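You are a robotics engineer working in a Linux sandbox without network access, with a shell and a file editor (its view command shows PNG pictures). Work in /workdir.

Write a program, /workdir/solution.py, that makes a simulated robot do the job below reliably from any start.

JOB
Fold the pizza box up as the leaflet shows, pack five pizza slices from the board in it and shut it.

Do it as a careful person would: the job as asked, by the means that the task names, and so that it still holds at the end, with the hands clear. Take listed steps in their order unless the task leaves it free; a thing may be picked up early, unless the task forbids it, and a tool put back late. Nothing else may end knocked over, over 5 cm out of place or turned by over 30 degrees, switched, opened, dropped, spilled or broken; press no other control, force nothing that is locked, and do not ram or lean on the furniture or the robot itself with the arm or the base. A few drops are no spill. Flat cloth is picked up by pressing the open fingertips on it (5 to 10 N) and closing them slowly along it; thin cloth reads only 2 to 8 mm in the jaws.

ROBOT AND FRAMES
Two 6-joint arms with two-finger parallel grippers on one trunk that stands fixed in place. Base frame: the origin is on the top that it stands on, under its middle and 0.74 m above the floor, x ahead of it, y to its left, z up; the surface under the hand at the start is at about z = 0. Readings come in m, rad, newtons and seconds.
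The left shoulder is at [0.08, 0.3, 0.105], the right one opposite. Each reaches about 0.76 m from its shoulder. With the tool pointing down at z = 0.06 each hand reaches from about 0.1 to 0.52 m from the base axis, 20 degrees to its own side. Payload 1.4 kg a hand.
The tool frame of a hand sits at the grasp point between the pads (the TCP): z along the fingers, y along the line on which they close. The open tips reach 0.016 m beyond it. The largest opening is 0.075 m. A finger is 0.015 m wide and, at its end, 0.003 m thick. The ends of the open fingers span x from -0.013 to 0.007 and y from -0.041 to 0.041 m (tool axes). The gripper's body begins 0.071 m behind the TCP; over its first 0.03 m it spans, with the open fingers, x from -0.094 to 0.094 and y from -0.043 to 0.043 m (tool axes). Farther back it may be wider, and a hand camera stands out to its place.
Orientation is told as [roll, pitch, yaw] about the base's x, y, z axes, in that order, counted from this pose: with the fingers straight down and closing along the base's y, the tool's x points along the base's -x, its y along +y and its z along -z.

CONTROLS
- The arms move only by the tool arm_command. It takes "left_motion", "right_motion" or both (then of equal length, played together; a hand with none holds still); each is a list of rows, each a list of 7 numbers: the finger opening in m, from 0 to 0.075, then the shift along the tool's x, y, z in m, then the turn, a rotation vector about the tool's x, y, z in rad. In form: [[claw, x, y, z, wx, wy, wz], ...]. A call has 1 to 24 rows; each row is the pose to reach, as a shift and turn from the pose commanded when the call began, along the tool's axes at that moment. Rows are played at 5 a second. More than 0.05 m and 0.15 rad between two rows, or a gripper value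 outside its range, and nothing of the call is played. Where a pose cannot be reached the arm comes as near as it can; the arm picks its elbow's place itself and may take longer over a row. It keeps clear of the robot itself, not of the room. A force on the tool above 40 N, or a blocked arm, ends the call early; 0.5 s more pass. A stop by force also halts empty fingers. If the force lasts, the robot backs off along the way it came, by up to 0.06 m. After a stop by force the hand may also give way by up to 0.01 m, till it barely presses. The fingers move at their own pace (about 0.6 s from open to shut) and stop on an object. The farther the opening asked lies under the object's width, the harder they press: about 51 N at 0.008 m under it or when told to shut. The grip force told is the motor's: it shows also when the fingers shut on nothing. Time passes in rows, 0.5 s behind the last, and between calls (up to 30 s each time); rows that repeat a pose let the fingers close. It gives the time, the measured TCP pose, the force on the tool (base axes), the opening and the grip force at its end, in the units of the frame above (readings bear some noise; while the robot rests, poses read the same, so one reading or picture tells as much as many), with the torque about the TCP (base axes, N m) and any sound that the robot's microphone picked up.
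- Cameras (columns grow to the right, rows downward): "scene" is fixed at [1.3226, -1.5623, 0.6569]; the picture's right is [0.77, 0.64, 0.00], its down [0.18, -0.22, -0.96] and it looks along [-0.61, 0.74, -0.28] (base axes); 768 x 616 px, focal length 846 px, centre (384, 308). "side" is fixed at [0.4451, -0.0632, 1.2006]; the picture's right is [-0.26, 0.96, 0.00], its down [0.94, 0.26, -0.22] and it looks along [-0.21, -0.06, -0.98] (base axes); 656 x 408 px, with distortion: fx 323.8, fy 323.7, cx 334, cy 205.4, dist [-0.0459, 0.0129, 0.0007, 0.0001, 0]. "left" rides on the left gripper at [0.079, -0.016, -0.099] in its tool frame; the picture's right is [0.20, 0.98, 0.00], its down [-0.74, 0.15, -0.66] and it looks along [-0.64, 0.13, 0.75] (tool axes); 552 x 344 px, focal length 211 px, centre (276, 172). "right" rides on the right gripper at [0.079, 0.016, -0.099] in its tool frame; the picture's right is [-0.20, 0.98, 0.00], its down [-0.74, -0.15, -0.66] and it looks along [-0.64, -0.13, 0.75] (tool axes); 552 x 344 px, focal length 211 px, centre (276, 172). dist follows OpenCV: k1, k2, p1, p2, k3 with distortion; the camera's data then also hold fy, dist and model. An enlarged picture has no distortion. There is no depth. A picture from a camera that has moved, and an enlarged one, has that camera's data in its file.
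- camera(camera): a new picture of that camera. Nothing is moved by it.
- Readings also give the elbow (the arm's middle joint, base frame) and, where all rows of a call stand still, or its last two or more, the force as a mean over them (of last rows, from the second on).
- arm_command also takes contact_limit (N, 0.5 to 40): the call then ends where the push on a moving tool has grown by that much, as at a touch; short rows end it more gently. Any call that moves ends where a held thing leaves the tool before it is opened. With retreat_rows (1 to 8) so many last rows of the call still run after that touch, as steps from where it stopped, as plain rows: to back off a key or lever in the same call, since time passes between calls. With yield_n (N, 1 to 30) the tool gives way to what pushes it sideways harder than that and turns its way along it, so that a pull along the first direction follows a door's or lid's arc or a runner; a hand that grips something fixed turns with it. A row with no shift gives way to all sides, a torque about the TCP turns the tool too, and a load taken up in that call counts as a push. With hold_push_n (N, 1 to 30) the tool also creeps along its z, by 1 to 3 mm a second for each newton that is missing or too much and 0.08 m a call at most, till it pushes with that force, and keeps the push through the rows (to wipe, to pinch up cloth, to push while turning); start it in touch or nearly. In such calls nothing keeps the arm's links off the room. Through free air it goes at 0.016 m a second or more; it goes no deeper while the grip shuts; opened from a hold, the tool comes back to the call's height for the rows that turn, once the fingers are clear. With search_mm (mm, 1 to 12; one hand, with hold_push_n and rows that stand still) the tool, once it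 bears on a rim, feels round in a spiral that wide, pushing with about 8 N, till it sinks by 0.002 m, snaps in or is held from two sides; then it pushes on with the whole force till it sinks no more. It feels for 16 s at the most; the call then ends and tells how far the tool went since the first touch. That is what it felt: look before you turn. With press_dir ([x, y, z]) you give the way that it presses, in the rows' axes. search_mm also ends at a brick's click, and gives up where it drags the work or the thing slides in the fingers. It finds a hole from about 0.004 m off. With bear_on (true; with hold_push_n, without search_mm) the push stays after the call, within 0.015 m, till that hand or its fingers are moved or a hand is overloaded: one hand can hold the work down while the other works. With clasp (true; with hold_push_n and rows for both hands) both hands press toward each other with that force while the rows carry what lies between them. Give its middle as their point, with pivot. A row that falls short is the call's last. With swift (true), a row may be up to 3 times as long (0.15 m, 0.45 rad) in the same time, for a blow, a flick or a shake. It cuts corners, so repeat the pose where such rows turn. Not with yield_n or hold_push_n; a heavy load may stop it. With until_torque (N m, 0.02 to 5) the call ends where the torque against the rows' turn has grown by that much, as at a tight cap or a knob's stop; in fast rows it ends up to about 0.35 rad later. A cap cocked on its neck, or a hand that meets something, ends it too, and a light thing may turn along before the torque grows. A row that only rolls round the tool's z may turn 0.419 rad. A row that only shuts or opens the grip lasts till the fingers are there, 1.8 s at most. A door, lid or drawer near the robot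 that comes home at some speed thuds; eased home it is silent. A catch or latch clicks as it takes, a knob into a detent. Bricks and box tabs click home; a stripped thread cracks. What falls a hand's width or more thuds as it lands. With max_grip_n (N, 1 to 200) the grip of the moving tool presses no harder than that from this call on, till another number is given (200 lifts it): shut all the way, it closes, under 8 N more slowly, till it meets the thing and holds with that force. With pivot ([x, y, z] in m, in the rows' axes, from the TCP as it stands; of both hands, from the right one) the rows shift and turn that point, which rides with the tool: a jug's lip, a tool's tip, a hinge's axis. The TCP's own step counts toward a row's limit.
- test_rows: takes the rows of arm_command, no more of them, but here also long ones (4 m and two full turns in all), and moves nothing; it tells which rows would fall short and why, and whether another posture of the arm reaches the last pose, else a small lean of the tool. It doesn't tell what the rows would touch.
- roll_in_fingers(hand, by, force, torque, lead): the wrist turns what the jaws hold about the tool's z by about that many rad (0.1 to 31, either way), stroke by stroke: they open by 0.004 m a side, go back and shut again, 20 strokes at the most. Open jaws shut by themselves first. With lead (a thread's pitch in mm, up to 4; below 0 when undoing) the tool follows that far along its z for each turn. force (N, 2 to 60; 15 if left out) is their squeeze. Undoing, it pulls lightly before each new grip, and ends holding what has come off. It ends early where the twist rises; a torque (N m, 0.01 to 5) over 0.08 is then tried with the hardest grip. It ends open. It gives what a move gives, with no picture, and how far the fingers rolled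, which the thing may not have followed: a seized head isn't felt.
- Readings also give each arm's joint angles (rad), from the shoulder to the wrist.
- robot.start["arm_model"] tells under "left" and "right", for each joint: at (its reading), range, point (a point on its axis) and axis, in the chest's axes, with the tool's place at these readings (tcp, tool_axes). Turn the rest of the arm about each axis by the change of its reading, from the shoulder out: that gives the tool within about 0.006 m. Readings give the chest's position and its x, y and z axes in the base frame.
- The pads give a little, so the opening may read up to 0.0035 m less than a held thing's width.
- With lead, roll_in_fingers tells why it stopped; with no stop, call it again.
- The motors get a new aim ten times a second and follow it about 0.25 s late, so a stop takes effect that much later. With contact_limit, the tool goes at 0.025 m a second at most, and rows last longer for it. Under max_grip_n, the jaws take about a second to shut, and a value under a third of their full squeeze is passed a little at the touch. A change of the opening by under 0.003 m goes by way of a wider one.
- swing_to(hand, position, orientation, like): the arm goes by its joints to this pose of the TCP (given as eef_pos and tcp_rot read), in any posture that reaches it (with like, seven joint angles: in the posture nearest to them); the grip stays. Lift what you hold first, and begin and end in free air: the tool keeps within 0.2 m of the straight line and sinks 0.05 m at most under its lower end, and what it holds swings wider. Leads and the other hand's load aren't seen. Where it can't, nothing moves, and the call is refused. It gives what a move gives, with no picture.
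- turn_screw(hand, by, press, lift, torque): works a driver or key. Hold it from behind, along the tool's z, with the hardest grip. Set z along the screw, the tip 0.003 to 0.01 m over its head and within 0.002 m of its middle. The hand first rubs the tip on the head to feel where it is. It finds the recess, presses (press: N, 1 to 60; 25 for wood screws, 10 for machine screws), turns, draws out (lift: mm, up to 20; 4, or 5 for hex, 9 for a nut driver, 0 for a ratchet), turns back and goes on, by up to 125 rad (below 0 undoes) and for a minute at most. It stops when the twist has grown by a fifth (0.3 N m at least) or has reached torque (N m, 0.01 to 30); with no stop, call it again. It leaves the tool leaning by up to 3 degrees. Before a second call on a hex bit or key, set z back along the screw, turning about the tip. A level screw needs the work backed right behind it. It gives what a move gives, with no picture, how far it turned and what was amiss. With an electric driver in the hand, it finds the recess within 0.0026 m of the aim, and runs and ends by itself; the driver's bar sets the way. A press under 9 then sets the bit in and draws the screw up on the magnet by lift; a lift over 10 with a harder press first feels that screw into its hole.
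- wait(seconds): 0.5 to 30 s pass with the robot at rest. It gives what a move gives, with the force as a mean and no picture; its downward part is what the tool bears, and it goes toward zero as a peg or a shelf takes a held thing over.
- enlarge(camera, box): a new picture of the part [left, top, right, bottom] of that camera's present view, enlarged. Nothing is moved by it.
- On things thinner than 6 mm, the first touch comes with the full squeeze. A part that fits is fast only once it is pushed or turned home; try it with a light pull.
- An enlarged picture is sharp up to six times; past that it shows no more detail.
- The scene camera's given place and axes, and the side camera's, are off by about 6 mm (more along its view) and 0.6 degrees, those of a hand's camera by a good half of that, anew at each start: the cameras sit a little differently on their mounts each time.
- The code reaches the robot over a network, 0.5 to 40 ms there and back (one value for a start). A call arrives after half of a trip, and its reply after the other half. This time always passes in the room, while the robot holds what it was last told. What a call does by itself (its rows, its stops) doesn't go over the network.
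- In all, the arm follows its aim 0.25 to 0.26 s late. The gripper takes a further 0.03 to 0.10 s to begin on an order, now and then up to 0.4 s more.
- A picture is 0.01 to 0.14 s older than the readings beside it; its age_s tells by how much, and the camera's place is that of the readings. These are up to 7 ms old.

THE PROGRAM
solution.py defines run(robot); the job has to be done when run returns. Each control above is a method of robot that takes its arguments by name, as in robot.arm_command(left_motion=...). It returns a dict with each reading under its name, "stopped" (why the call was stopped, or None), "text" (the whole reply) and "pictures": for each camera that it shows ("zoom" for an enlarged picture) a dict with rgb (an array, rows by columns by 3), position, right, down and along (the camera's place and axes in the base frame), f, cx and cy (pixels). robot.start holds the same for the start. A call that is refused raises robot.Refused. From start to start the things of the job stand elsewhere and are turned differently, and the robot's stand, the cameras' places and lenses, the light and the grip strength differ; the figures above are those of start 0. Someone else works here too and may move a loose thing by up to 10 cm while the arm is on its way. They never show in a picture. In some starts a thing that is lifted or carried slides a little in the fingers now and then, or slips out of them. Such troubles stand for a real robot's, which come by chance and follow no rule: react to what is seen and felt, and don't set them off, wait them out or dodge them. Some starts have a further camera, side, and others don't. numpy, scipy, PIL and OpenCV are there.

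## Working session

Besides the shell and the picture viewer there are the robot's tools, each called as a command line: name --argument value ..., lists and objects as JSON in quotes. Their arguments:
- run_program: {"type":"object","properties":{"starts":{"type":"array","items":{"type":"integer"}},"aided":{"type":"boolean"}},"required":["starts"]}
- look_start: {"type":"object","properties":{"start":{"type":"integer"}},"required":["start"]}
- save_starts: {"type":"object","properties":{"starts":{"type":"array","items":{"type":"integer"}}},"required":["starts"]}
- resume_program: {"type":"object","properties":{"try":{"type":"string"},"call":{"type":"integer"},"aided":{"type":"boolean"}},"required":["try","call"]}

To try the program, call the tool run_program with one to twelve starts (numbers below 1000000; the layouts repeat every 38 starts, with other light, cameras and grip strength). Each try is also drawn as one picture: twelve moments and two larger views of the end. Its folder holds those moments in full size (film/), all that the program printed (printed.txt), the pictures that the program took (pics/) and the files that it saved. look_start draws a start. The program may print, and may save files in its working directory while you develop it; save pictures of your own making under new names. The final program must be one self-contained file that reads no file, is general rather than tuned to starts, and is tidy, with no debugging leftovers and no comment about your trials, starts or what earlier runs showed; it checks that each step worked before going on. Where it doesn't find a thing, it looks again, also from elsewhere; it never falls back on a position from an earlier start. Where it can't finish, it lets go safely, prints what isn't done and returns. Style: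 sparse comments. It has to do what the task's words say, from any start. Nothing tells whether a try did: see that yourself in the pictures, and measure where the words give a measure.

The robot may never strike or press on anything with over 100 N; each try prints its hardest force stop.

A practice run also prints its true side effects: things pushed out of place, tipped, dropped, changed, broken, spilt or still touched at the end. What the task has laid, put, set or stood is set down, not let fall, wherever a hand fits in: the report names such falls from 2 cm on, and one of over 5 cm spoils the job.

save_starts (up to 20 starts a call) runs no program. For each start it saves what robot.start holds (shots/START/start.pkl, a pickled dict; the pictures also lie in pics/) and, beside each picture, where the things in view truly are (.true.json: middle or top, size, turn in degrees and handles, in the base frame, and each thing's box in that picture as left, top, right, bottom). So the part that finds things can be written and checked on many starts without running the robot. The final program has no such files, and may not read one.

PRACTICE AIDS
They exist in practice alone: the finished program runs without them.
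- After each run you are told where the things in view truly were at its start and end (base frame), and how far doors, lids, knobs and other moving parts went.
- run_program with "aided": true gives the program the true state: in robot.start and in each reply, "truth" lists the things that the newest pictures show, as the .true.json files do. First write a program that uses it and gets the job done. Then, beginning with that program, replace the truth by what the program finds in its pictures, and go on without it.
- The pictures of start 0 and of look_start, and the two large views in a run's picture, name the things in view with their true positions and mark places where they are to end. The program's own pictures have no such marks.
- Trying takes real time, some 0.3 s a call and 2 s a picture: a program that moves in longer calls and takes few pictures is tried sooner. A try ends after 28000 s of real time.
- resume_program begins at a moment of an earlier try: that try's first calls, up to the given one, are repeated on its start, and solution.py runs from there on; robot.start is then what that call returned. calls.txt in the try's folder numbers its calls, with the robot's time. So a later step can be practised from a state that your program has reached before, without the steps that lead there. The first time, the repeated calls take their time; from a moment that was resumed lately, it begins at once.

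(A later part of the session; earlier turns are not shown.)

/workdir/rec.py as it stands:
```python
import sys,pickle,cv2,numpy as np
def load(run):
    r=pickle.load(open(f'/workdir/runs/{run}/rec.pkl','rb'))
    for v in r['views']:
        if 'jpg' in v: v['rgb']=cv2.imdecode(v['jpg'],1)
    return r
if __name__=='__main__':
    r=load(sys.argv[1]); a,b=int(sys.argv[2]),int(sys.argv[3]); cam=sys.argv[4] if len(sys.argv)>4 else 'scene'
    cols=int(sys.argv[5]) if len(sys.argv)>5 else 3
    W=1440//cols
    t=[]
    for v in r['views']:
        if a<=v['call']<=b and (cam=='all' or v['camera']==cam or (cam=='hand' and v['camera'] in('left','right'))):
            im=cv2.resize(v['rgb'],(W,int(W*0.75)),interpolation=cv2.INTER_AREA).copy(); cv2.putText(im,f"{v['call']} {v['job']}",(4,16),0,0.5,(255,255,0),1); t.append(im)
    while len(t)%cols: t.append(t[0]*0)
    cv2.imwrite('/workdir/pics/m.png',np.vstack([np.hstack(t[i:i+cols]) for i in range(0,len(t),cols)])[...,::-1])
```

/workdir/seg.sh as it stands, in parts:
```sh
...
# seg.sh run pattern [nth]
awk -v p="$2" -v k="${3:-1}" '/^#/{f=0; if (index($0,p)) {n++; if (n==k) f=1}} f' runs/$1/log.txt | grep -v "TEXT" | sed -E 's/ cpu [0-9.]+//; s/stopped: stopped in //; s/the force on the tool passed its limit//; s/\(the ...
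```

View /workdir/pics/m1.png

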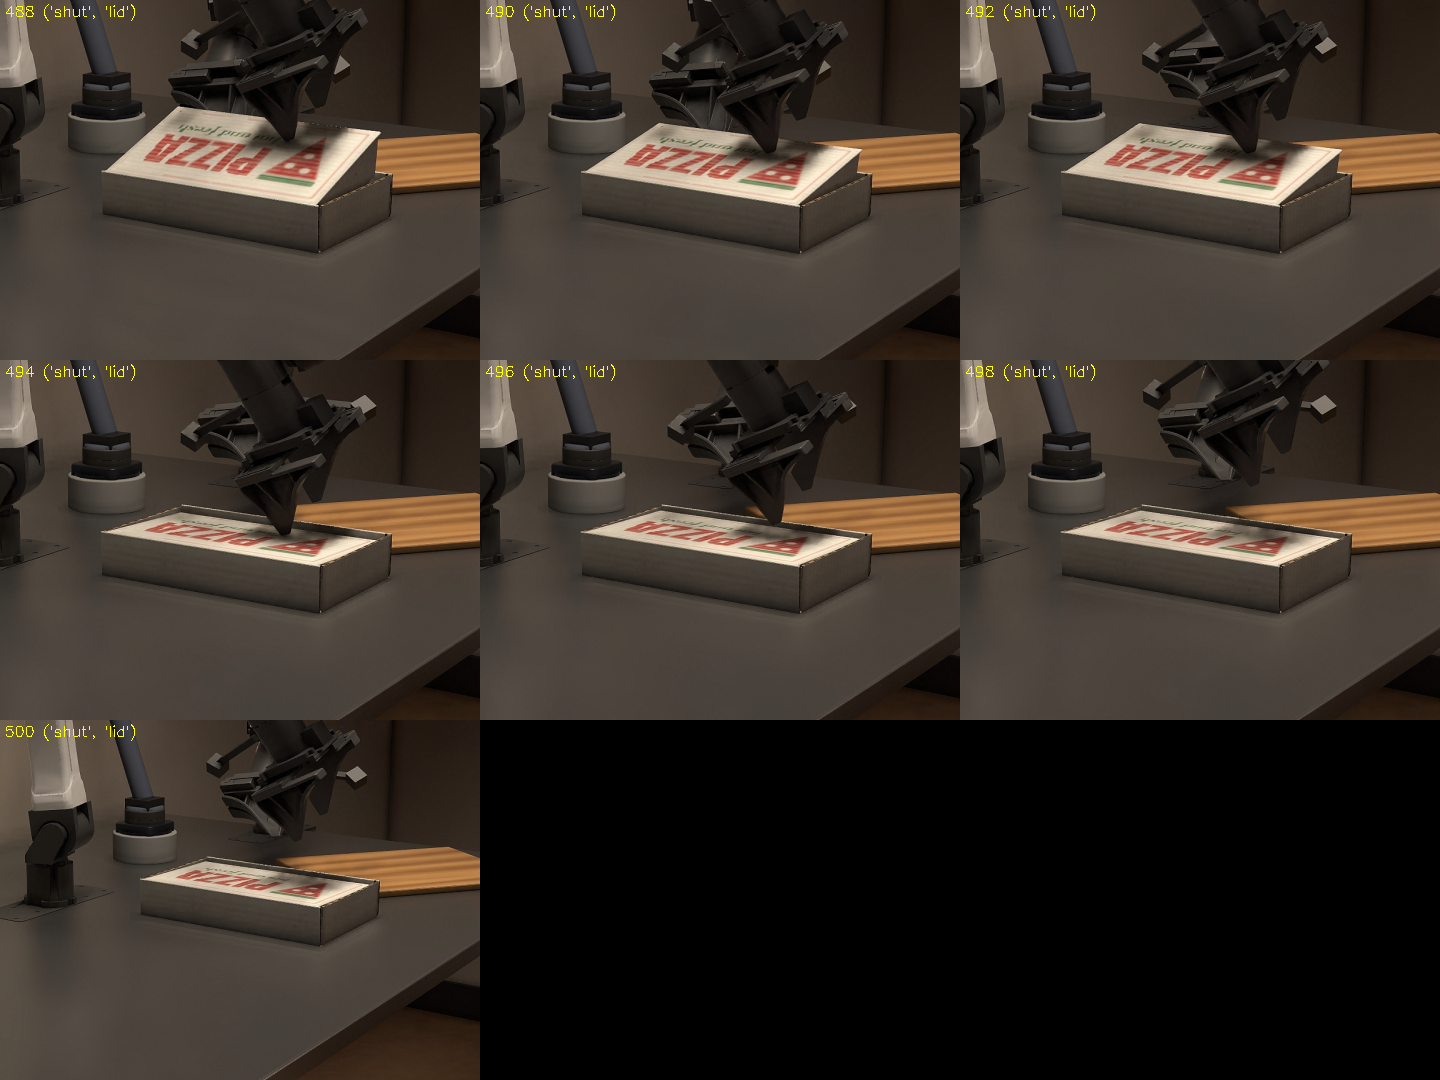

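View /workdir/runs/047_start2/film.png

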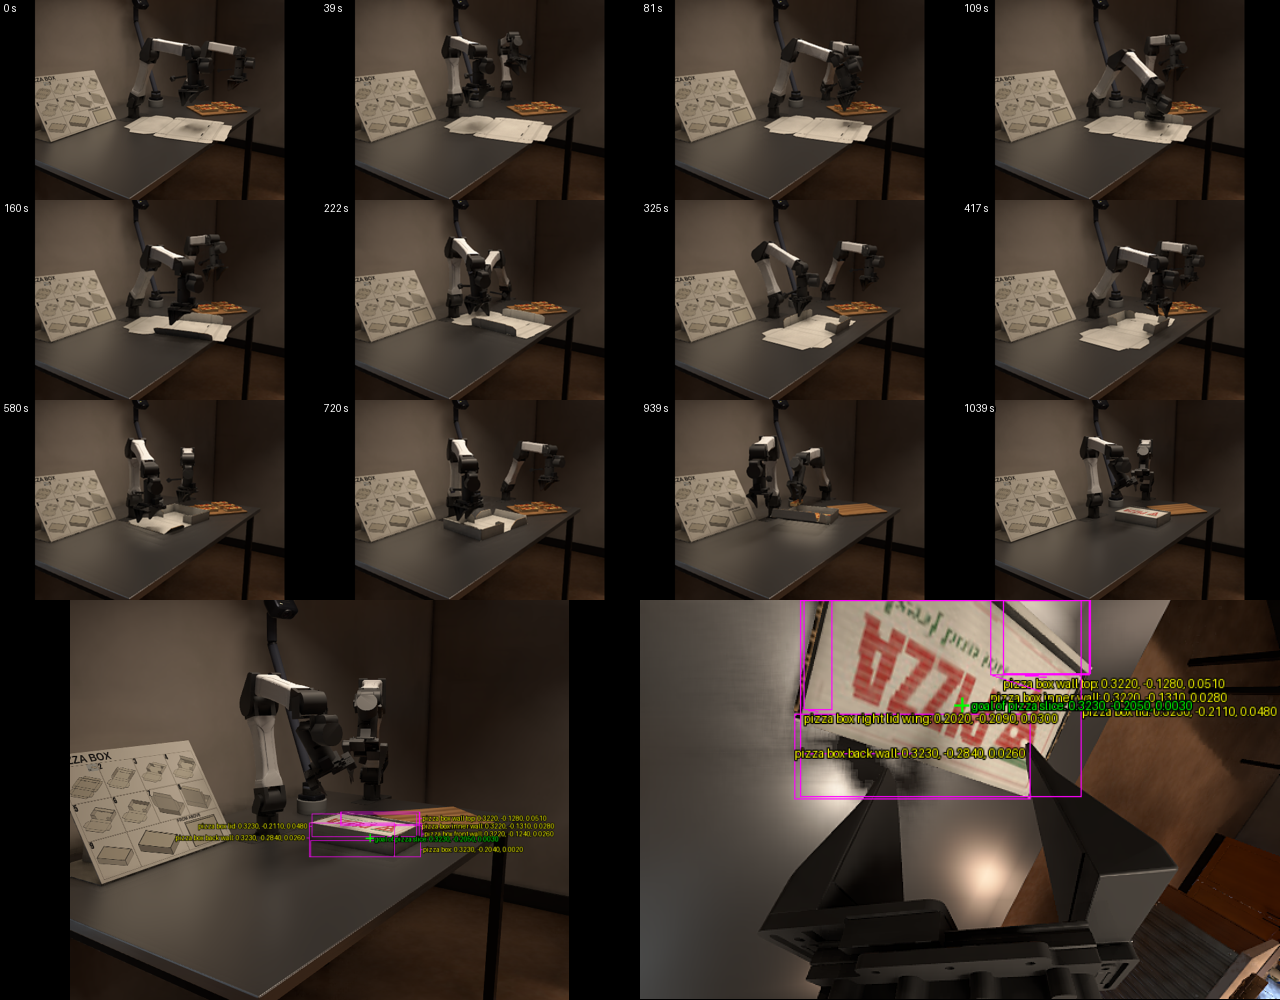

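```bash
cd /workdir && for r in 045_start39 045_start41; do echo "== $r"; python3 brief.py 045 ${r#045_start} | grep -o '[0-9]* [a-z]* \(flap\|wing[+-]\)[^|]*|' | tr '\n' ' '; echo; awk '/^#/{f=0; if (index($0,"# (\x27shut")) {n++; if (n<=1) f=1}} f' runs/$r/log.txt | grep -v 'study\|check' | sed -E 's/ cpu [0-9.]+//' | cut -c1-150; done
python3 - <<'E'
import rec,numpy as np
for run in ['045_start39','045_start41','047_start0','047_start2','047_start3','047_start5','047_start12','047_start17','047_start19','047_start44']:
    import pickle
    R=pickle.load(open(f'runs/{run}/rec.pkl','rb'))
    best=None
    for r in R['record']:
        t=r['reply'].get('truth')
        if not t: continue
        d={x['name'].replace('pizza box ',''):x for x in t}
        if 'lid' in d and d['lid']['now']>89.5:
            print(run, round(r['reply']['time']), {k:v['now'] for k,v in d.items() if 'now' in v and k in('lid','lid flap','back wall','left lid wing','right lid wing','inner wall','wall top','left side','right side')})
E
```

```text
== 045_start39

# ('shut', 'lid') right cost 1.2 call 536 t=896
  hold l tip=87,-23,28 w=0 e=0,0,-1 F=-2,2,0 g=38 
  r tip=-246,57,53 w=75 e=-0,1,0 F=-0,-0,2 g=0 
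  r tip=6,58,140 w=75 e=-1,2,1 F=1,-2,2 g=0 box=342,-81,2 -245 t0 lid=26
  r tip=53,57,90 w=75 e=-0,2,1 F=1,-1,2 g=1 lid=69
  r tip=53,57,90 w=75 e=-0,2,1 F=1,-1,2 g=0 flap=109
  r tip=56,58,75 w=75 e=-0,2,1 F=2,-2,5 g=0 box=342,-82,2 -245 t0 lid=79
  r tip=56,58,75 w=75 e=-0,2,1 F=0,-2,4 g=0 flap=96
  r tip=58,59,53 w=75 e=-1,2,0 F=-2,-2,21 g=0 flap=91 lid=90
  r tip=54,52,64 w=75 e=0,1,-0 F=-0,0,-1 g=0 
  r tip=37,46,111 w=75 e=1,-0,-1 F=-1,0,-2 g=0 
   fit 0.12 err [3.  3.5] 3.9  tip= 
== 045_start41

# ('shut', 'lid') right cost 0.9 call 472 t=784
  hold l tip=88,-20,28 w=0 e=0,1,-1 F=-2,2,1 g=41 box=340,18,2 -238 t0 
  r tip=-248,58,54 w=75 e=-0,-0,0 F=0,-0,1 g=0 box=340,17,2 -239 t0 
  r tip=3,60,151 w=75 e=0,0,1 F=2,-2,3 g=0 lid=27
  r tip=50,59,98 w=75 e=0,1,1 F=2,1,2 g=0 box=339,17,2 -240 t0 lid=70
  r tip=50,59,98 w=75 e=-0,1,1 F=1,0,1 g=0 flap=112 lid=75
  r tip=51,60,84 w=75 e=-1,1,0 F=0,-1,5 g=0 box=340,12,2 -242 t0 flap=109 lid=82
  r tip=51,59,84 w=75 e=-1,1,0 F=1,-2,2 g=0 flap=92
  r tip=49,66,54 w=74 e=-3,1,-0 F=-1,-1,21 g=0 flap=87 lid=94
  r tip=51,54,73 w=75 e=-0,0,-0 F=-0,-0,-2 g=0 lid=91
  r tip=33,48,118 w=75 e=0,-1,-1 F=-0,1,-1 g=0 
   fit 0.11 err [2.3 3.3] 3.5  tip= 
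045_start39 933 {'wall top': 82.1, 'lid flap': 90.6, 'inner wall': 97.0, 'lid': 89.7, 'right lid wing': 89.9, 'right side': 90.3}
045_start39 972 {'wall top': 82.1, 'inner wall': 97.0, 'lid flap': 88.1, 'lid': 92.2, 'left lid wing': 96.9, 'left side': 89.5}
045_start39 974 {'wall top': 82.1, 'lid flap': 87.8, 'inner wall': 97.0, 'lid': 91.8, 'left lid wing': 96.9, 'left side': 89.5}
045_start39 975 {'wall top': 82.1, 'lid flap': 87.8, 'inner wall': 97.0, 'lid': 91.8, 'left lid wing': 96.9, 'left side': 89.5}
045_start41 822 {'wall top': 85.2, 'right lid wing': 90.4, 'inner wall': 94.0, 'right side': 89.7, 'lid flap': 87.0, 'lid': 94.3}
045_start41 827 {'wall top': 85.2, 'right lid wing': 90.4, 'inner wall': 94.0, 'right side': 89.7, 'lid flap': 87.0, 'lid': 94.3}
045_start41 830 {'wall top': 85.2, 'lid flap': 88.2, 'lid': 91.2, 'inner wall': 94.0, 'right lid wing': 90.4, 'right side': 89.7}
045_start41 831 {'wall top': 85.2, 'lid flap': 88.2, 'inner wall': 94.0, 'lid': 91.2, 'right lid wing': 90.4, 'right side': 89.7}
045_start41 836 {'lid': 91.2, 'wall top': 85.2, 'lid flap': 88.2, 'right lid wing': 90.4, 'inner wall': 94.0, 'right side': 89.7}
045_start41 841 {'wall top': 85.2, 'inner wall': 94.0, 'lid flap': 88.2, 'lid': 91.2, 'right lid wing': 90.4, 'right side': 89.7}
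045_start41 845 {'wall top': 85.2, 'lid flap': 88.2, 'inner wall': 94.0, 'lid': 91.2, 'right lid wing': 90.4, 'right side': 89.7}
045_start41 847 {'wall top': 85.2, 'inner wall': 94.0, 'lid flap': 88.2, 'lid': 91.2, 'right lid wing': 90.4, 'right side': 89.7}
045_start41 851 {'wall top': 85.2, 'inner wall': 94.0, 'lid flap': 88.2, 'lid': 91.2, 'right lid wing': 90.4, 'right side': 89.7}
045_start41 852 {'wall top': 85.2, 'inner wall': 94.0, 'lid flap': 88.2, 'lid': 91.2, 'back wall': 87.3}
045_start41 854 {'wall top': 85.2, 'inner wall': 94.0, 'lid flap': 88.2, 'lid': 91.2, 'back wall': 87.3}
045_start41 856 {'wall top': 85.2, 'inner wall': 94.0, 'lid flap': 88.2, 'lid': 91.2, 'left lid wing': 96.8, 'left side': 89.6}
045_start41 861 {'wall top': 85.2, 'lid flap': 88.2, 'inner wall': 94.0, 'lid': 91.2, 'left lid wing': 96.8, 'left side': 89.6}
045_start41 863 {'wall top': 85.2, 'lid flap': 88.2, 'inner wall': 94.0, 'lid': 91.2, 'left lid wing': 96.8, 'left side': 89.6}
045_start41 865 {'lid': 91.2, 'wall top': 85.2, 'lid flap': 88.2, 'inner wall': 94.0, 'left lid wing': 96.8, 'left side': 89.6}
045_start41 870 {'wall top': 85.2, 'lid': 92.1, 'inner wall': 94.0, 'lid flap': 89.4, 'left lid wing': 96.8, 'left side': 89.6}
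045_start41 875 {'wall top': 85.2, 'lid': 92.1, 'inner wall': 94.0, 'lid flap': 89.2, 'left lid wing': 96.8, 'left side': 89.6}
045_start41 878 {'wall top': 85.2, 'lid': 90.6, 'lid flap': 88.7, 'inner wall': 94.0, 'left lid wing': 96.8, 'left side': 89.6}
045_start41 879 {'wall top': 85.2, 'lid flap': 88.7, 'lid': 90.6, 'inner wall': 94.0, 'left lid wing': 96.8, 'left side': 89.6}
047_start0 1149 {'wall top': 79.4, 'inner wall': 99.6, 'lid flap': 86.3, 'lid': 93.7, 'left lid wing': 94.2, 'left side': 90.8}
047_start0 1152 {'wall top': 79.4, 'lid flap': 86.2, 'inner wall': 99.6, 'lid': 93.5, 'left lid wing': 94.2, 'left side': 90.8}
047_start0 1152 {'wall top': 79.4, 'inner wall': 99.6, 'lid flap': 86.2, 'lid': 93.5, 'left lid wing': 94.2, 'left side': 90.8}
047_start0 1157 {'wall top': 79.4, 'lid': 93.5, 'left lid wing': 94.2, 'left side': 90.8, 'lid flap': 86.2, 'inner wall': 99.6}
047_start2 1014 {'wall top': 79.0, 'inner wall': 100.0, 'lid flap': 85.7, 'lid': 94.2, 'left lid wing': 92.6, 'left side': 89.7}
047_start2 1017 {'wall top': 79.0, 'inner wall': 100.0, 'lid flap': 85.7, 'lid': 94.1, 'left lid wing': 92.6, 'left side': 89.7}
047_start2 1018 {'wall top': 79.0, 'inner wall': 100.0, 'lid flap': 85.7, 'lid': 94.1, 'left lid wing': 92.6, 'left side': 89.7}
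047_start2 1021 {'wall top': 79.0, 'lid': 94.1, 'inner wall': 100.0, 'lid flap': 85.7, 'back wall': 87.5, 'right lid wing': 94.3}
047_start2 1028 {'wall top': 79.0, 'inner wall': 100.0, 'lid flap': 85.7, 'lid': 94.1, 'back wall': 87.5, 'right lid wing': 94.3}
047_start2 1035 {'wall top': 79.0, 'inner wall': 100.0, 'lid flap': 85.7, 'lid': 94.1, 'back wall': 87.5, 'right lid wing': 94.3}
047_start2 1039 {'wall top': 79.0, 'inner wall': 100.0, 'lid flap': 85.7, 'lid': 94.1, 'back wall': 87.5, 'right lid wing': 94.3}
047_start3 1074 {'wall top': 83.7, 'inner wall': 95.4, 'lid flap': 92.2, 'lid': 92.1, 'right lid wing': 96.4, 'right side': 89.7}
047_start3 1161 {'lid flap': 87.7, 'wall top': 83.7, 'inner wall': 95.4, 'lid': 94.3, 'right lid wing': 149.1, 'left side': 91.6}
047_start3 1166 {'lid flap': 87.7, 'wall top': 83.7, 'inner wall': 95.4, 'lid': 94.7, 'left lid wing': 150.1, 'left side': 91.6, 'right lid wing': 149.3}
047_start3 1168 {'lid flap': 87.7, 'wall top': 83.7, 'inner wall': 95.4, 'lid': 103.0, 'left lid wing': 163.1, 'right lid wing': 162.8}
047_start3 1169 {'lid flap': 87.7, 'wall top': 83.7, 'inner wall': 95.4, 'lid': 103.1, 'right lid wing': 162.8, 'right side': 91.6}
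047_start3 1174 {'lid flap': 87.7, 'wall top': 83.7, 'inner wall': 95.4, 'lid': 106.6, 'right lid wing': 169.3, 'right side': 91.5}
047_start3 1177 {'lid flap': 87.7, 'wall top': 83.8, 'inner wall': 95.8, 'lid': 105.9, 'right lid wing': 168.8, 'right side': 91.4}
047_start3 1178 {'lid flap': 87.7, 'wall top': 83.7, 'lid': 92.0, 'inner wall': 95.4, 'right lid wing': 137.1, 'right side': 91.4}
047_start3 1186 {'lid flap': 87.7, 'lid': 92.7, 'wall top': 83.7, 'inner wall': 95.4, 'right lid wing': 137.6, 'right side': 91.3}
047_start3 1188 {'lid flap': 87.7, 'wall top': 83.7, 'inner wall': 95.4, 'lid': 92.8, 'right lid wing': 137.4, 'left side': 91.3}
047_start3 1190 {'lid flap': 87.7, 'wall top': 83.7, 'inner wall': 95.4, 'lid': 92.8, 'right lid wing': 137.4, 'left side': 91.3}
047_start3 1319 {'lid flap': 73.8, 'wall top': 83.7, 'inner wall': 95.4, 'lid': 100.0, 'right lid wing': 150.1, 'left side': 91.6}
047_start3 1324 {'lid flap': 77.1, 'wall top': 83.7, 'inner wall': 95.4, 'lid': 100.3, 'left lid wing': 150.9, 'left side': 91.6, 'right lid wing': 150.3}
047_start3 1326 {'lid flap': 78.1, 'wall top': 83.7, 'inner wall': 95.4, 'lid': 106.4, 'left lid wing': 162.3, 'left side': 91.6}
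047_start3 1328 {'lid flap': 78.1, 'wall top': 83.7, 'inner wall': 95.4, 'lid': 106.4, 'right lid wing': 162.0, 'right side': 91.6}
047_start3 1331 {'lid flap': 78.1, 'wall top': 83.7, 'inner wall': 95.4, 'lid': 108.5, 'right lid wing': 166.6, 'right side': 91.4}
047_start3 1387 {'lid flap': 89.8, 'wall top': 83.4, 'inner wall': 95.7, 'lid': 102.7, 'right side': 91.3, 'left lid wing': 150.6}
047_start3 1391 {'lid flap': 89.8, 'wall top': 83.4, 'inner wall': 95.7, 'lid': 103.0, 'right side': 91.3, 'right lid wing': 150.7}
047_start3 1393 {'lid flap': 89.8, 'wall top': 83.4, 'inner wall': 95.7, 'lid': 110.6, 'right side': 91.3, 'right lid wing': 166.0}
047_start3 1395 {'lid flap': 89.8, 'wall top': 83.4, 'inner wall': 95.7, 'lid': 110.4, 'left lid wing': 166.0, 'left side': 91.3}
047_start3 1400 {'lid flap': 89.8, 'wall top': 83.4, 'inner wall': 95.7, 'lid': 109.7, 'left lid wing': 164.7, 'left side': 90.8}
047_start3 1402 {'lid flap': 89.8, 'wall top': 83.7, 'inner wall': 96.6, 'lid': 109.1, 'left lid wing': 164.8, 'left side': 90.6}
047_start3 1404 {'lid flap': 89.8, 'wall top': 83.7, 'inner wall': 96.5, 'lid': 109.4, 'left lid wing': 165.3, 'left side': 90.6}
047_start3 1405 {'lid flap': 89.8, 'lid': 92.6, 'wall top': 83.5, 'inner wall': 95.6, 'left lid wing': 130.7, 'right lid wing': 131.0}
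047_start5 1157 {'wall top': 78.8, 'inner wall': 100.2, 'lid flap': 92.0, 'lid': 92.1, 'left lid wing': 93.5, 'left side': 91.5}
047_start12 1038 {'wall top': 80.0, 'inner wall': 99.1, 'lid flap': 88.7, 'lid': 93.1, 'left lid wing': 91.9, 'left side': 89.6}
047_start12 1041 {'wall top': 80.0, 'lid flap': 89.3, 'inner wall': 99.1, 'left lid wing': 91.9, 'lid': 89.8, 'left side': 89.6}
047_start17 969 {'wall top': 79.5, 'inner wall': 99.5, 'lid flap': 93.6, 'lid': 92.1, 'left lid wing': 90.9, 'left side': 89.6}
047_start19 1303 {'wall top': 81.1, 'inner wall': 98.0, 'lid flap': 95.2, 'lid': 94.8, 'left lid wing': 92.9, 'back wall': 87.9}
047_start44 1027 {'wall top': 80.7, 'right lid wing': 92.8, 'right side': 89.7, 'inner wall': 98.3, 'lid flap': 90.8, 'lid': 94.5}Traceback (most recent call last):
  File "/workdir/brief.py", line 15, in <module>
    t=re.search(r't=(\d+)',l)[1]
      ~~~~~~~~~~~~~~~~~~~~~~~^^^
TypeError: 'NoneType' object is not subscriptable
Traceback (most recent call last):
  File "/workdir/brief.py", line 15, in <module>
    t=re.search(r't=(\d+)',l)[1]
      ~~~~~~~~~~~~~~~~~~~~~~~^^^
TypeError: 'NoneType' object is not subscriptable
```

```bash
cd /workdir && python3 - <<'E'
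import pickle
for run in ['045_start39','045_start41','047_start0','047_start2','047_start12','044_start77','044_start87']:
    R=pickle.load(open(f'runs/{run}/rec.pkl','rb'))
    out=[];last=None
    for r in R['record']:
        t=r['reply'].get('truth')
        if not t: continue
        d={x['name'].replace('pizza box ',''):x for x in t}
        if 'lid flap' in d:
            v=round(d['lid flap']['now'])
            if v!=last: out.append(f"{r['reply']['time']:.0f}:{v}")
            last=v
    print(run,' '.join(out))
E
cat src/plan.py
```

```text
045_start39 36:0 475:9 484:10 487:88 490:43 536:123 540:66 548:152 552:81 924:109 926:108 928:96 933:91 935:90 972:88
045_start41 44:0 520:11 530:12 533:85 535:43 544:160 548:86 813:112 815:109 817:92 822:87 830:88 870:89
047_start0 42:0 575:17 585:18 588:86 591:44 601:123 612:71 707:69 710:67 723:157 734:93 1073:112 1075:101 1076:74 1078:51 1081:57 1089:86 1096:74 1141:99 1142:92 1149:86
047_start2 17:0 573:1 576:23 586:24 589:112 591:54 601:134 604:135 607:77 775:75 778:73 794:72 1006:103 1008:95 1009:94 1014:86
047_start12 18:0 616:5 636:86 639:42 671:152 677:88 1030:114 1031:110 1033:92 1038:89 1042:88 1063:89 1163:88 1166:108 1171:116 1173:123 1177:137 1179:89 1294:88 1317:126 1322:127 1324:131 1327:132 1329:89 1425:88
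044_start77 34:0 470:1 475:15 484:16 488:91 490:47 499:155 502:82 878:83 880:95 881:94 883:83 900:82 912:78 992:79 994:83
044_start87 36:0 549:1 552:19 564:95 566:46 575:148 578:79 687:90 689:94 694:128 698:116 700:98 716:80 827:79 842:81 884:80 896:89


CELL = 0.015
PRESSES = [(turn(Y, -rad(lean)) @ turn(X, rad(side)) @ turn(Z, rad(roll)) @ DOWN, math.hypot(lean, side) / 60 + abs(roll) / 500)
           for lean, side in ((0, 0), (12, 0), (24, 0), (34, 0), (0, 25), (0, -25), (20, 25), (20, -25), (32, 18), (32, -18))
           for roll in (0, 35, -35, 68, -68, 95, -95)]
AROUND = np.stack(np.meshgrid(*[np.arange(-0.9, 0.9, CELL)] * 2, indexing='ij'), -1)


def lookup(raster, corner, cell, xy):
    i = np.clip(np.round((xy - corner) / cell).astype(int), 0, np.array(raster.shape) - 1)
    return raster[i[..., 0], i[..., 1]]


def stand_map(chain, paths):
    """For each place of an arm's foot in the box's frame: how far it is inside the region whence one of the paths is in reach."""
    feet = AROUND.reshape(-1, 2)
    good = np.zeros(len(feet), bool)
    for Ts in paths:
        left = np.nonzero(~good & (np.linalg.norm(feet - Ts[0, :2, 3], axis=1) < 0.7))[0]
        for T in Ts[np.unique(np.linspace(0, len(Ts) - 1, 12).astype(int))]:
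            d = T[:2, 3] - feet[left]
            ahead = np.zeros((len(left), 4, 4))
            c, s = (d / (np.linalg.norm(d, axis=1, keepdims=True) + 1e-9)).T[..., None]
            ahead[:, 0], ahead[:, 1], ahead[:, 2] = c * T[0] + s * T[1], c * T[1] - s * T[0], T[2]
            ahead[:, :2, 3] = chain.base + np.outer(np.linalg.norm(d, axis=1), (1, 0))
            left = left[chain.joints(ahead)[1] > 0.1]
        good[left] = True
    good = good.reshape(AROUND.shape[:2])
    return (ndimage.distance_transform_edt(good) - 0.5) * CELL


class NoPlace(Snag):
    """The box can't be taken to where the next job could be done."""


class Job:
    """One step of the work: the ways to do it, the panels that the hand is meant to touch, and the ways to hold the box
    meanwhile: by a side wall, with a stop in front of it, or pressed down at one of some spots."""

    def __init__(self, name, rank, angles, after, make, busy=(), holds=(), picks=None, optional=False):
        self.name, self.rank, self.angles, self.after = name, rank, dict(angles), after
        self.make, self.busy, self.holds, self.picks, self.optional = make, busy, holds, picks, optional
        self.folds = {n: rad(a) for n, a in angles.items()}

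    def grips(self):
        if 'stop' in self.holds:
            return stops()
        return wall_grips(self.angles, (0, 12, -12, 24, -24, 35, -35), True)

    def ways(self):
        card = Space(card_slabs(np.eye(4), self.folds, [*self.busy, *lying(self.folds)]))
        ways = []
        for way in self.make():
            free = card.clearance(hand_balls(way.Ts, way.spans)).min()
            way.cost += 100 * max(0, 0.008 - free)
            if free > -0.002 and way.cost < np.inf:
                ways.append(way)
        return ways


def wall_grips(angles, leans=(0,), sides_only=False):
    """Pinches from above on the walls that stand: pose at rest, pose upright, and cost."""
    out, places = [], (0, 0.012, -0.015, -0.03) if sides_only else PLACES['side']
    folds = {name: rad(a) for name, a in angles.items()}
    for name, places in (('side+', places), ('side-', places), ('front', () if sides_only else (0, -0.07, 0.07))):
        if angles[name] > (85 if name == 'front' else 40):
            along = PANELS[name]['axis']
            across = np.cross(Z, along)
            pinched = ['front', 'rim', 'inner', 'ear+', 'ear-'] if name == 'front' else [name]
            others = Space(card_slabs(np.eye(4), folds, pinched + lying(folds)))
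            upright, height = (88, 0.022) if sides_only else (90, 0.027)
            for s, flip, lean in itertools.product(places, (1, -1), leans):
                foot = PANELS[name]['point'] + s * np.abs(along) - 0.003 * across * (name == 'front')
                R = turn(along, rad(upright - 90)) @ turn(across, rad(lean)) @ axes(-Z, flip * across)
                Ts = np.array([tip_pose(foot + turn(along, rad(a)) @ across * height, R) for a in (angles[name], upright)])
                free = others.clearance(hand_balls(Ts, 0.045)).min()
                if free > 0.005:
                    out.append((*Ts, abs(lean) / 40 + abs(s) + 50 * max(0, 0.012 - free)))
    return out


def stops():
    """Shut fingers that lean against the front wall: pose near it, pose at it, and cost."""
    out = []
    for s, flip, tilt, lean in itertools.product((0, 0.025, -0.025, 0.05, -0.05), (1, -1), (38, 50), (0, 15, -15, 30, -30)):
        T = tip_pose(vec(STOP[0], s, STOP[1]), turn(Y, rad(tilt)) @ turn(X, rad(lean)) @ axes(-Z, flip * X))
        out.append((shifted(T, 0.012 * X), T, abs(lean) / 60 + 6 * abs(s) + (tilt - 38) / 60))
    return out


@functools.cache
def slice_grips(far):
    """Grips in a slice's frame: cost, pitch and tool pose."""
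    middle = vec(0, 0, 0.012)
    tilts, yaws, pitches, shifts = ((0, 10, 17), (0, 15, 23, 30), (0, 15, 28, 38, 46), (0, 0.025)) if far else ((0, 12), (0, 12, 20), PITCHES, (0,))
    return [(abs(tilt) / 10 + abs(yaw) / 15 + 20 * abs(shift), pitch,
             pose(shift * Y) @ about(middle, Y, rad(tilt)) @ about(middle, Z, rad(yaw)) @ slice_grip(pitch, flip))
            for tilt, yaw, pitch, shift in itertools.product(*[{*a, *(-np.array(a))} for a in (tilts, yaws, pitches, shifts)]) for flip in (1, -1)]


def handy(picks):
    return any(abs(pitch) <= 15 and cost < 1.6 for (_, pitch), (cost, _, _) in picks.items())


class Hands(Rig):
    """Chooses hands and postures for the jobs, and keeps the arms clear of things and of each other."""

    def __init__(self, robot):
        super().__init__(robot)
        self.site = Site(np.eye(4), vec(1, 1), flat_pose(9, 9, 0), [])
        self.holding, self.picked, self.packed, self.shunned = None, None, 0, []
        self.maps = {}
        self.tries = collections.Counter()
        self.strains, self.balks, self.jams = (collections.Counter() for _ in range(3))
        self.dice = np.random.default_rng(0)

    def space(self, hand):
        w, arm = self.world, self.balls(other(hand)) + (0, 0, 0, 0.012)
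        return Space([TABLE_SLAB] + card_slabs(w.box(), w.folds()) + self.site.slabs(), np.vstack([POST_BALLS, arm]))

    def route(self, hand, step, load=None, effort=100):
        jaw = max(step.span, self.width(hand))
        return free_path(self.world.chain[hand], self.space(hand), self.posture(hand), self.posture(hand, step.T), jaw, load, effort)

    def travel(self, hand, step, load=None):
        chain = self.world.chain[hand]
        if hand == self.holding:
            self.let_go()
        if not self.synced[hand]:
            self.swing(hand, self.aim[hand].T)
        route = self.route(hand, step, load)
        if route is None and not self.holding:
            self.park(other(hand), arm_balls(chain, joint_path([self.posture(hand), self.posture(hand, step.T)]), OPEN))
            route = self.route(hand, step, load)
        if route is None:
            raise Snag('no free path')
        steps = [Step(T, step.jaw) for T in chain.forward(joint_path(route, 0.13))[1:]]
        self.move(hand, *steps, pace=0.045 if load is None else 0.03, rest=1, **({} if load is not None else {'max_grip_n': 200}))

    def sweep(self, hand, job, way, box):
        """The balls of the arm along this way and the room that it has, if it is in reach and clear of things."""
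        wary = min(2, self.balks[job.name])
        q, room = self.world.reach(hand, box @ way.Ts)
        if room.min() > 0.05 + 0.04 * wary and (self.site.support(apply(box, way.ground)) > 0.008).all():
            balls = arm_balls(self.world.chain[hand], q, way.spans)
            if (Space(self.site.slabs()).clearance(balls).min() > 0.003 and Space(balls=POST_BALLS).clearance(balls).min() > 0.018 + 0.012 * wary
                    and Space(self.site.slabs(), POST_BALLS).clearance(carried(box, way.sweep)).min(initial=1) > 0.002):
                return balls, room.min()

    def holds(self, hand, job, how, box):
        """The poses in which this hand could hold the box: approach, hold and cost."""
        if how in ('side', 'stop'):
            return [(box @ rest, box @ up, cost) for rest, up, cost in job.grips]
        out = []
        for spot in how:
            p = apply(box, (*spot, THICK))
            d = p[:2] - self.world.chain[hand].base
            if self.site.support(p) > 0.015 and np.linalg.norm(d) < 0.62:
                facing = turn(Z, math.atan2(d[1], d[0]))
                for R, cost in PRESSES:
                    T = tip_pose(p, facing @ R)
                    out.append((T, T, cost + 0.3 * (abs(spot[0]) > 0.046)))
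        return out

    def find_hold(self, hand, job, how, box, balls, sweep):
        """The best hold for this hand that keeps out of the way of the other one and the card: cost, approach, hold and kind."""
        avoid, card, on_wall = Space(balls=balls), Space(balls=carried(box, sweep)), how in ('side', 'stop')
        if self.holding == hand and not on_wall and self.aim[hand].wrench.any() and box is self.here:
            spot = apply(inv(box) @ self.aim[hand].T, (0, 0, TIP))[:2]
            if (np.linalg.norm(np.array(how) - spot, axis=1).min() < 0.02
                    and min(space.clearance(self.balls(hand)).min() for space in (avoid, card)) > 0.015):
                return -0.5, None, None, how
        holds = self.holds(hand, job, how, box)
        if not holds:
            return None
        near, Ts, cost = (np.array(a) for a in zip(*holds))
        shifts = [box[:3, :3] @ vec(x - STOP[0], 0, z - STOP[1]) for x, z in STEER[1::4]] if how == 'stop' else [0.045 * Z]
        q, room = self.world.reach(hand, Ts)
        ok = np.nonzero((room > 0.1) & np.all([self.world.reach(hand, pose(d) @ Ts)[1] > 0.05 for d in shifts], 0))[0]
        if not len(ok):
            return None
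        arm = arm_balls(self.world.chain[hand], q[ok], 0.0)
        free = Space(card_slabs(box, job.folds, lying(job.folds)) + self.site.slabs()).clearance(arm)[:, FINGERS * on_wall:].min(1)
        free = np.min([free, card.clearance(arm).min(1), Space(balls=POST_BALLS).clearance(arm).min(1) - 0.015], 0)
        aside = np.min([avoid.clearance(arm)] + [avoid.clearance(arm + (*d, 0)) + 0.004 for d in shifts], (0, 2))
        cost = cost[ok] + 40 * np.maximum(0, 0.02 - free) + 30 * np.maximum(0, 0.035 - aside) + 100 * (np.minimum(free, aside) < 0.005)
        i = np.argmin(cost)
        return (cost[i] + (how != job.holds[self.tries[job.name] // 2 % len(job.holds)]), near[ok[i]], Ts[ok[i]], how) if cost[i] < 50 else None

    def choose(self, jobs, box=None):
        """The best job, hand, way and hold with the box at this place, or None."""
        self.here = self.world.box()
        box = self.here if box is None else box
        if jobs and jobs[0].rank > 0 and self.steadiness(vec(*box[:2, 3], yaw_of(box))[None]) < -0.03:
            return None
        options = [(way.cost + 4 * max(0, 0.25 - found[1]) + 0.3 * (hand == self.holding) + self.tries[job.name] * self.dice.uniform(0, 0.8),
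                    job, hand, way, found[0])
                   for job in jobs for way in job.ways for hand in way.hands for found in [self.sweep(hand, job, way, box)] if found]
        best = None
        for cost, job, hand, way, balls in sorted(options, key=lambda o: o[0])[:20]:
            if best and cost - 0.5 > best[0]:
                break
            for hold in [self.find_hold(other(hand), job, how, box, balls, way.sweep) for how in job.holds] or [(0, None)]:
                if hold and (not best or cost + hold[0] < best[0]):
                    best = (cost + hold[0], job, hand, way, balls, hold[1:])
        return best and best[1:]

    def let_go(self):
        if self.holding:
            hand, self.holding = self.holding, None
            T, jaw = self.aim[hand].T, 0.035 * (self.width(hand) > 0.0008)
            self.move(hand, *[Step(T, jaw)] * 3, Step(shifted(T, 0.045 * Z), jaw))

    def make_room(self, hand, balls):
        """Takes this hand out of the way of the balls, if it is in it."""
        if Space(balls=balls).clearance(self.balls(hand)).min() < 0.035 and not self.park(hand, balls) and not self.holding:
            self.park(other(hand), self.balls(hand))
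            self.park(hand, balls)

    def park(self, hand, balls):
        avoid, chain = Space(balls=balls), self.world.chain[hand]
        outward = 1 if hand == 'left' else -1
        Ts = np.array([pose(np.r_[chain.base, 0.135] + r * turn(Z, a)[:, 0], turn(Z, a) @ DOWN)
                       for a in outward * np.radians([-40, -20, 0, 20, 40, 60]) for r in (0.2, 0.28, 0.35)])
        q = chain.joints(Ts)[0]
        parked = arm_balls(chain, q, 0.03)
        free = np.minimum(avoid.clearance(parked), self.space(hand).clearance(parked) + 0.02).min(1)
        for best in np.argsort(0.005 * np.abs(q - self.posture(hand)).sum(1) - np.minimum(free, 0.06))[:3]:
            if self.route(hand, Step(Ts[best], self.aim[hand].jaw), effort=30):
                self.travel(hand, Step(Ts[best], self.aim[hand].jaw))
                return True

    def take_hold(self, hand, near, T, how, first=True):
        jaw = 0.045 if how == 'side' else 0.0
        above = Step(shifted(near, 0.04 * Z), jaw)
        if first:
            self.make_room(other(hand), arm_balls(self.world.chain[hand], self.world.reach(hand, [above.T, T])[0], jaw))
        self.travel(hand, above)
        self.holding = hand
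        if how == 'side':
            self.move(hand, Step(near, jaw), Step(T, 0), rest=5, max_grip_n=40)
            if self.width(hand) < 0.0008:
                raise Snag('no wall in the fingers')
        elif how == 'stop':
            self.move(hand, Step(near, 0), Step(T, 0), pace=0.015, rest=1)
        else:
            self.feel(hand, Step(T, 0), (0, 0, TIP), THICK, 15)

    def picks(self, piece, far=False):
        """For each hand and pitch of the tool, the best way to pick this slice: cost, slice and tool pose.
        With far, also slanted grips that are only good for a short move."""
< truncated lines 262-265 >
...abs(box, self.world.folds()) + [(box @ flat_pose(0, v, math.pi / 2), SLICE * (-1, -1, 0), SLICE)
                                                            for _, v in BERTHS[:self.packed]]
        others, out = Space(slabs, POST_BALLS), {}
        options = slice_grips(far)
        Ts = piece @ np.array([T for _, _, T in options])
        for hand in HANDS:
            q, room = self.world.reach(hand, Ts)
            room = np.minimum(room, self.world.reach(hand, pose((0.035 if far else 0.05) * Z) @ Ts)[1] + 0.03)
            for i in np.nonzero(room > 0.06)[0]:
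                cost, pitch = options[i][0] + 4 * max(0, 0.25 - room[i]), options[i][1]
                if cost < out.get((hand, pitch), [9])[0] and others.clearance(arm_balls(self.world.chain[hand], q[i], 0.064)).min() > 0.002:
                    out[hand, pitch] = (cost, piece, Ts[i])
        best = min([cost for cost, _, _ in out.values()], default=0)
        return {key: pick for key, pick in out.items() if pick[0] < best + 1.5 + 3 * far}

    def fetch(self, hand, piece, T, lift=0.05):
        """Picks the slice up. Gives its shape in the tool's frame, as balls."""
        self.make_room(other(hand), arm_balls(self.world.chain[hand], self.world.reach(hand, [shifted(T, lift * Z), T])[0], OPEN))
        self.travel(hand, Step(shifted(T, lift * Z), 0.066))
        centres = apply(inv(T) @ piece, [(x, y, 0.01) for x in (-0.011, 0.011) for y in np.linspace(-0.043, 0.043, 5)])
        T = self.check_slice(hand, piece) @ inv(piece) @ T
        self.move(hand, Step(shifted(T, 0.02 * Z), 0.066), Step(T, 0.066), pace=0.012, rest=1)
        self.move(hand, Step(T, 0), rest=3, max_grip_n=OPT.get('bite', 6.5))
        if not 0.028 < self.width(hand) < (0.049 if lift > 0.04 else 0.061):
            raise Snag('no slice in the fingers')
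        self.carrying, self.picked = hand, (T, np.insert(centres, 3, 0.012, 1))
        self.site.slices = [other_piece for other_piece in self.site.slices if other_piece is not piece]
        self.move(hand, Step(shifted(T, lift * Z), 0, span=0.042), pace=0.015)
        return self.picked[1]

    def set_down(self, hand, T):
        self.move(hand, Step(shifted(T, 0.002 * Z), 0), pace=0.012, rest=2)
        self.carrying = None
        self.move(hand, *[Step(shifted(T, 0.002 * Z), 0.066)] * 3, Step(shifted(T, 0.035 * Z), 0.066), pace=0.015)

    def put_back(self):
        hand, (T, load) = self.carrying, self.picked
        here = self.tool(hand)
        if gap(here, T)[0] > 0.06:
            self.move(hand, Step(shifted(here, max(0, 0.08 - here[2, 3]) * Z), 0, span=0.042), pace=0.015)
            self.travel(hand, Step(shifted(T, 0.035 * Z), 0, span=0.042), load)
        self.set_down(hand, T)

    def bring_nearer(self, piece):
        """Moves a slice that is hard to get at to a better place on the board. Gives its new pose."""
        board, rest = self.site.board, [T for T in self.site.slices if T is not piece]
        spots = [pose(apply(board, (x, y, BOARD[2])), turn(Z, yaw_of(piece) + rad(a)))
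                 for x in np.linspace(-0.075, 0.075, 5) for y in np.linspace(-0.105, 0.105, 7) for a in (0, 25, -25)]
        things = Space([(T, SLICE * (-1, -1, 0), SLICE) for T in rest] + card_slabs(self.world.box(), self.world.folds()))
        shape = np.array([(0, y, 0.01, 0.042) for y in (-0.035, 0, 0.035)])
        spots = [T for T in spots if things.clearance(carried(T, shape)).min() > 0 and gap(T, piece)[0] > 0.04
                 and outside(board, BOARD, apply(T, shape[:, :3])).max() < -0.012]
        for (hand, pitch), (_, _, T) in sorted(self.picks(piece, True).items(), key=lambda item: item[1][0] + abs(item[0][1]) / 40):
            foot = self.world.chain[hand].base
            for spot in sorted(spots, key=lambda S: abs(np.linalg.norm(S[:2, 3] - foot) - 0.38) + 0.5 * gap(S, piece)[0]):
                end = spot @ inv(piece) @ T
                path = [shifted(blend(T, end, k), 0.035 * Z) for k in np.linspace(0, 1, 6)] + [end]
                q, room = self.world.reach(hand, path)
                if (room.min() > 0.03 and room[-1] > 0.1 and things.clearance(arm_balls(self.world.chain[hand], q, 0.066)).min() > 0.002
                        and handy(self.picks(spot))):
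                    self.fetch(hand, piece, T, 0.035)
                    self.move(hand, *[Step(T, 0, span=0.042) for T in path[1:-1]], pace=0.015)
                    self.set_down(hand, end)
                    return spot
        raise NoPlace('no better place for the slice')

    def perform(self, job, hand, way, balls, hold):
        start, late = way.steps[0].placed(self.world.box()), hold[0] is not None and self.jams[job.name] % 2
        if not job.holds or hold[0] is not None:
            self.let_go()
            if job.holds and not late:
                self.take_hold(other(hand), *hold)
            else:
                self.make_room(other(hand), np.vstack([balls.reshape(-1, 4), carried(self.world.box(), way.sweep)]))
        load = self.fetch(hand, *job.picks[hand, way.pitch][1:]) if job.picks else None
        self.jams[job.name] += 1
        self.travel(hand, start, load)
        if late:
            self.take_hold(other(hand), *hold, False)
        self.jams[job.name] -= 1
        box = self.check_box(hand)
        for move in way.moves[1:]:
            if move.steps and move.steps[0].jaw > 0.04:
                self.carrying = None
            try:
                self.play(hand, move, box, 0.88 ** min(2, self.strains[job.name]))
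            except Snag as snag:
                self.strains[job.name] += isinstance(snag, Overload)
                self.balks[job.name] += 'reach' in str(snag)
                raise
            for name, angle in move.leaves.items():
                self.world.assume(self.world.index(name), rad(angle), 0.1)

    def play(self, hand, move, box, vigour):
        if move.aside:
            T = inv(box) @ self.aim[other(hand)].T
            tip = apply(T, (0, 0, TIP))
            self.move(other(hand), *[Step(box @ shifted(T, vec(x, tip[1], z) - tip), 0) for x, z in move.aside], **move.options)
        elif move.feel:
            step = move.steps[0].placed(box)
            box[2, 3] += self.feel(hand, step, move.feel, THICK if apply(step.T, move.feel)[2] > 0.0025 else 0.0)
        elif move.till:
            for part in (move, *move.again):
                with contextlib.suppress(Overload):
                    self.move(hand, *[s.placed(box, vigour) for s in part.steps], **part.options)
                if move.till(self.now, hand):
                    return
            raise Snag('the card does not yield')
        else:
            self.move(hand, *[s.placed(box, vigour) for s in move.steps], **move.options)
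            if move.pinches and self.width(hand) < 0.0008:
                raise Snag('no card in the fingers')

    def margins(self, key, paths, places):
        """For each hand, how far the box could be off from each place (x, y, heading) with one of the paths in reach."""
        if key not in self.maps:
            self.maps[key] = stand_map(self.world.chain['left'], paths())
        return np.array([lookup(self.maps[key], AROUND[0, 0], CELL, seen_from(places, self.world.chain[h].base)) for h in HANDS])

    def hold_margins(self, job, how, places):
        if how in ('side', 'stop'):
            return self.margins(how, lambda: [T[None] for _, T, cost in job.grips if cost < 0.7], places)
        d = np.array([np.linalg.norm(seen_from(places, self.world.chain[h].base)[:, None] - how, axis=2) for h in HANDS])
        return np.minimum(0.55 - d, d - 0.17).max(2)

    def job_margin(self, job, places):
        work = np.full((2, len(places)), -1.0)
        for pitch, hands in {way.pitch: way.hands for way in job.ways}.items():
            rows = [HANDS.index(hand) for hand in hands]
            margins = self.margins((job.name, pitch), lambda: [way.Ts for way in job.ways if way.pitch == pitch], places)
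            work[rows] = np.maximum(work, margins)[rows]
        if job.holds:
            work = np.minimum(work, np.max([self.hold_margins(job, how, places) for how in job.holds], 0)[::-1])
        ground = job.ways[0].ground[:, :2] if job.ways else []
        return np.min([work.max(0)] + [self.site.support(spread(places, p)) for p in ground], 0)

    def steadiness(self, places):
        """Above zero where the box's floor, and its centre of mass with the lid laid back, are well on the table."""
        return np.minimum(self.site.support(places[:, :2]) - 0.08, self.site.support(spread(places, (-0.08, 0))) - 0.06)

    def footing(self, places, folds, least=-1.0):
        """The room to spare that the box has at each place: to the table's edge, the board, the stand and the arms' feet."""
        points = np.vstack([apply(T, np.insert(MARK_XY[MARK_PANEL == i][::4], 2, 0, 1)) for i, T in enumerate(panel_frames(folds).values())])
        free = np.column_stack([self.steadiness(places), np.ones((len(places), 3))])
        for p in points[np.argsort(-np.linalg.norm(points[:, :2], axis=1))]:
            rows = np.nonzero((free >= least).all(1))[0]
            free[rows, 1:] = np.minimum(free[rows, 1:], self.site.room(spread(places[rows], p[:2]), p[2]))
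        return free

    def relocate(self, jobs, ready, shun=False):
        """Drags the box by one of its walls to where the most of the coming jobs can be done."""
        w = self.world
        x, y, heading = w.x[:3]
        grid = np.stack(np.meshgrid(x + 0.02 * np.arange(-int((x - 0.08) / 0.02), (0.6 - x) / 0.02),
                                    y + 0.02 * np.arange(-int((y + 0.6) / 0.02), (0.6 - y) / 0.02),
                                    heading + np.radians(np.arange(0, 360, 10)), indexing='ij'), -1)
        places = grid.reshape(-1, 3)
        origin = np.argmin(np.abs(places - w.x[:3]).sum(1))
        least = np.minimum(0, self.footing(places[[origin]], w.folds())[0] - 0.003)
        free = self.footing(places, w.folds(), least)
        nodes = np.nonzero((free >= least).all(1))[0]
        places, free, origin = places[nodes], free[nodes], np.searchsorted(nodes, origin)
        grips = [g for g in wall_grips(ready[0].angles) if g[2] < 0.03]
        if not grips:
            raise NoPlace('no wall to drag the box by')
        usable = np.vstack([self.margins(up.round(2).tobytes(), lambda: [np.array([up, shifted(up, 0.045 * Z)])], places)
                            for _, up, _ in grips]) > 0
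        effort, before = csgraph.dijkstra(drag_graph(grid.shape[:3], nodes, free, usable), directed=False, indices=origin, return_predecessors=True)
        margin = np.array([self.job_margin(job, places) for job in jobs])
        score, chain = np.zeros(len(places)), np.ones(len(places), bool)
        for rank in sorted({job.rank for job in jobs}):
            group = margin[[job.rank == rank for job in jobs]]
            score += chain * ((group > 0.012) * (1 + 10 * np.minimum(group, 0.045))).sum(0)
            chain &= (group > 0.012).all(0)
        first = margin[[job in ready for job in jobs]].max(0)
        score += 30 * np.minimum(first, 0.03) + 25 * np.minimum(free, 0.025).sum(1) - effort[:len(places)] / 25
        self.shunned += [(ready[0].rank, w.x[:3].copy())] * shun
        for rank, place in self.shunned:
            score -= 6 * (rank == ready[0].rank) * np.exp(-(apart(places, place) / 0.07) ** 2)
        score[first <= 0] = -np.inf
        score[origin] = -np.inf
        for _ in range(70):
            goal = np.argmax(score)
            if score[goal] == -np.inf:
                break
            if self.choose(ready, flat_pose(*places[goal])):
                route = [goal]
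                while route[-1] != origin:
                    route.append(before[route[-1]])
                layer, index = np.divmod(route[::-1], len(places))
                end = 1 + np.argmax(layer[1:] != layer[1])
                grip, hand = divmod(layer[1] - 1, 2)
                return self.drag(HANDS[hand], grips[grip], places[index[1:end]], free[index[1:end]])
            score -= 1.5 * np.exp(-(apart(places, places[goal]) / 0.1) ** 2) + np.where(apart(places, places[goal]) < 0.025, np.inf, 0)
        raise NoPlace('no place for the box')

    def drag(self, hand, grip, places, free):
        near, up, _ = grip
        places = np.column_stack([places[:, :2], np.unwrap(places[:, 2])])

        def line(a, b):
            return np.linspace(a, b, 2 + int(np.linalg.norm((b - a) * (1, 1, 0.2)) / 0.02))

        route, i = [], 0
        while i < len(places) - 1:
            for j in range(len(places) - 1, i, -1):
                part = line(places[i], places[j])
                reach = self.world.reach(hand, [flat_pose(*p) @ up for p in part])[1]
                if reach.min() > 0.08 and (self.footing(part, self.world.folds()) >= np.minimum(0.01, free[i:j + 1].min(0)) - 0.003).all():
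                    break
            route, i = route + [flat_pose(*p) for p in part[1:]], j
        self.let_go()
        Ts = [box @ up for box in route]
        self.make_room(other(hand), arm_balls(self.world.chain[hand], self.world.reach(hand, Ts)[0], 0.0))
        box = self.world.box()
        self.take_hold(hand, box @ near, box @ up, 'side')
        self.move(hand, *[Step(T, 0) for T in Ts], pace=0.02, twist=0.1, rest=1)
        self.world.put_box(route[-1])
        self.let_go()
        return hand


def apart(places, place):
    return np.hypot(np.linalg.norm(places[:, :2] - place[:2], axis=1), 0.15 * wrap(places[:, 2] - place[2]))


def seen_from(places, point):
    d = (complex(*point) - (places[:, 0] + 1j * places[:, 1])) * np.exp(-1j * places[:, 2])
    return np.column_stack([d.real, d.imag])


def spread(places, point):
    d = complex(*point) * np.exp(1j * places[:, 2])
    return places[:, :2] + np.column_stack([d.real, d.imag])


def drag_graph(shape, nodes, free, usable):
    """Layer 0 holds the places with the box let go; each further layer the places with one grip on it."""
    n = len(nodes)
    number = np.full(shape, -1)
    number.ravel()[nodes] = np.arange(n)
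    number = np.pad(np.pad(number, ((1, 1), (1, 1), (0, 0)), constant_values=-1), ((0, 0), (0, 0), (1, 1)), 'wrap')
    at = np.array(np.unravel_index(nodes, shape)) + 1
    toll = 1 + (60 * np.maximum(0, 0.012 - free) + 300 * np.maximum(0, -free)).sum(1)
    edges = []
    for layer, ok in enumerate(usable, 1):
        a = np.nonzero(ok)[0]
        edges.append((a, layer * n + a, np.full(len(a), 6.0)))
        for step in list(itertools.product((-1, 0, 1), repeat=3))[:13]:
            b = number[tuple(at[:, a] + np.array(step)[:, None])]
            both = (b >= 0) & ok[b]
            edges.append((layer * n + a[both], layer * n + b[both], 0.25 * np.linalg.norm(step) * (toll[a[both]] + toll[b[both]])))
    a, b, cost = (np.concatenate(e) for e in zip(*edges))
    return sparse.csr_matrix((cost, (a, b)), shape=(n * (len(usable) + 1),) * 2)
```

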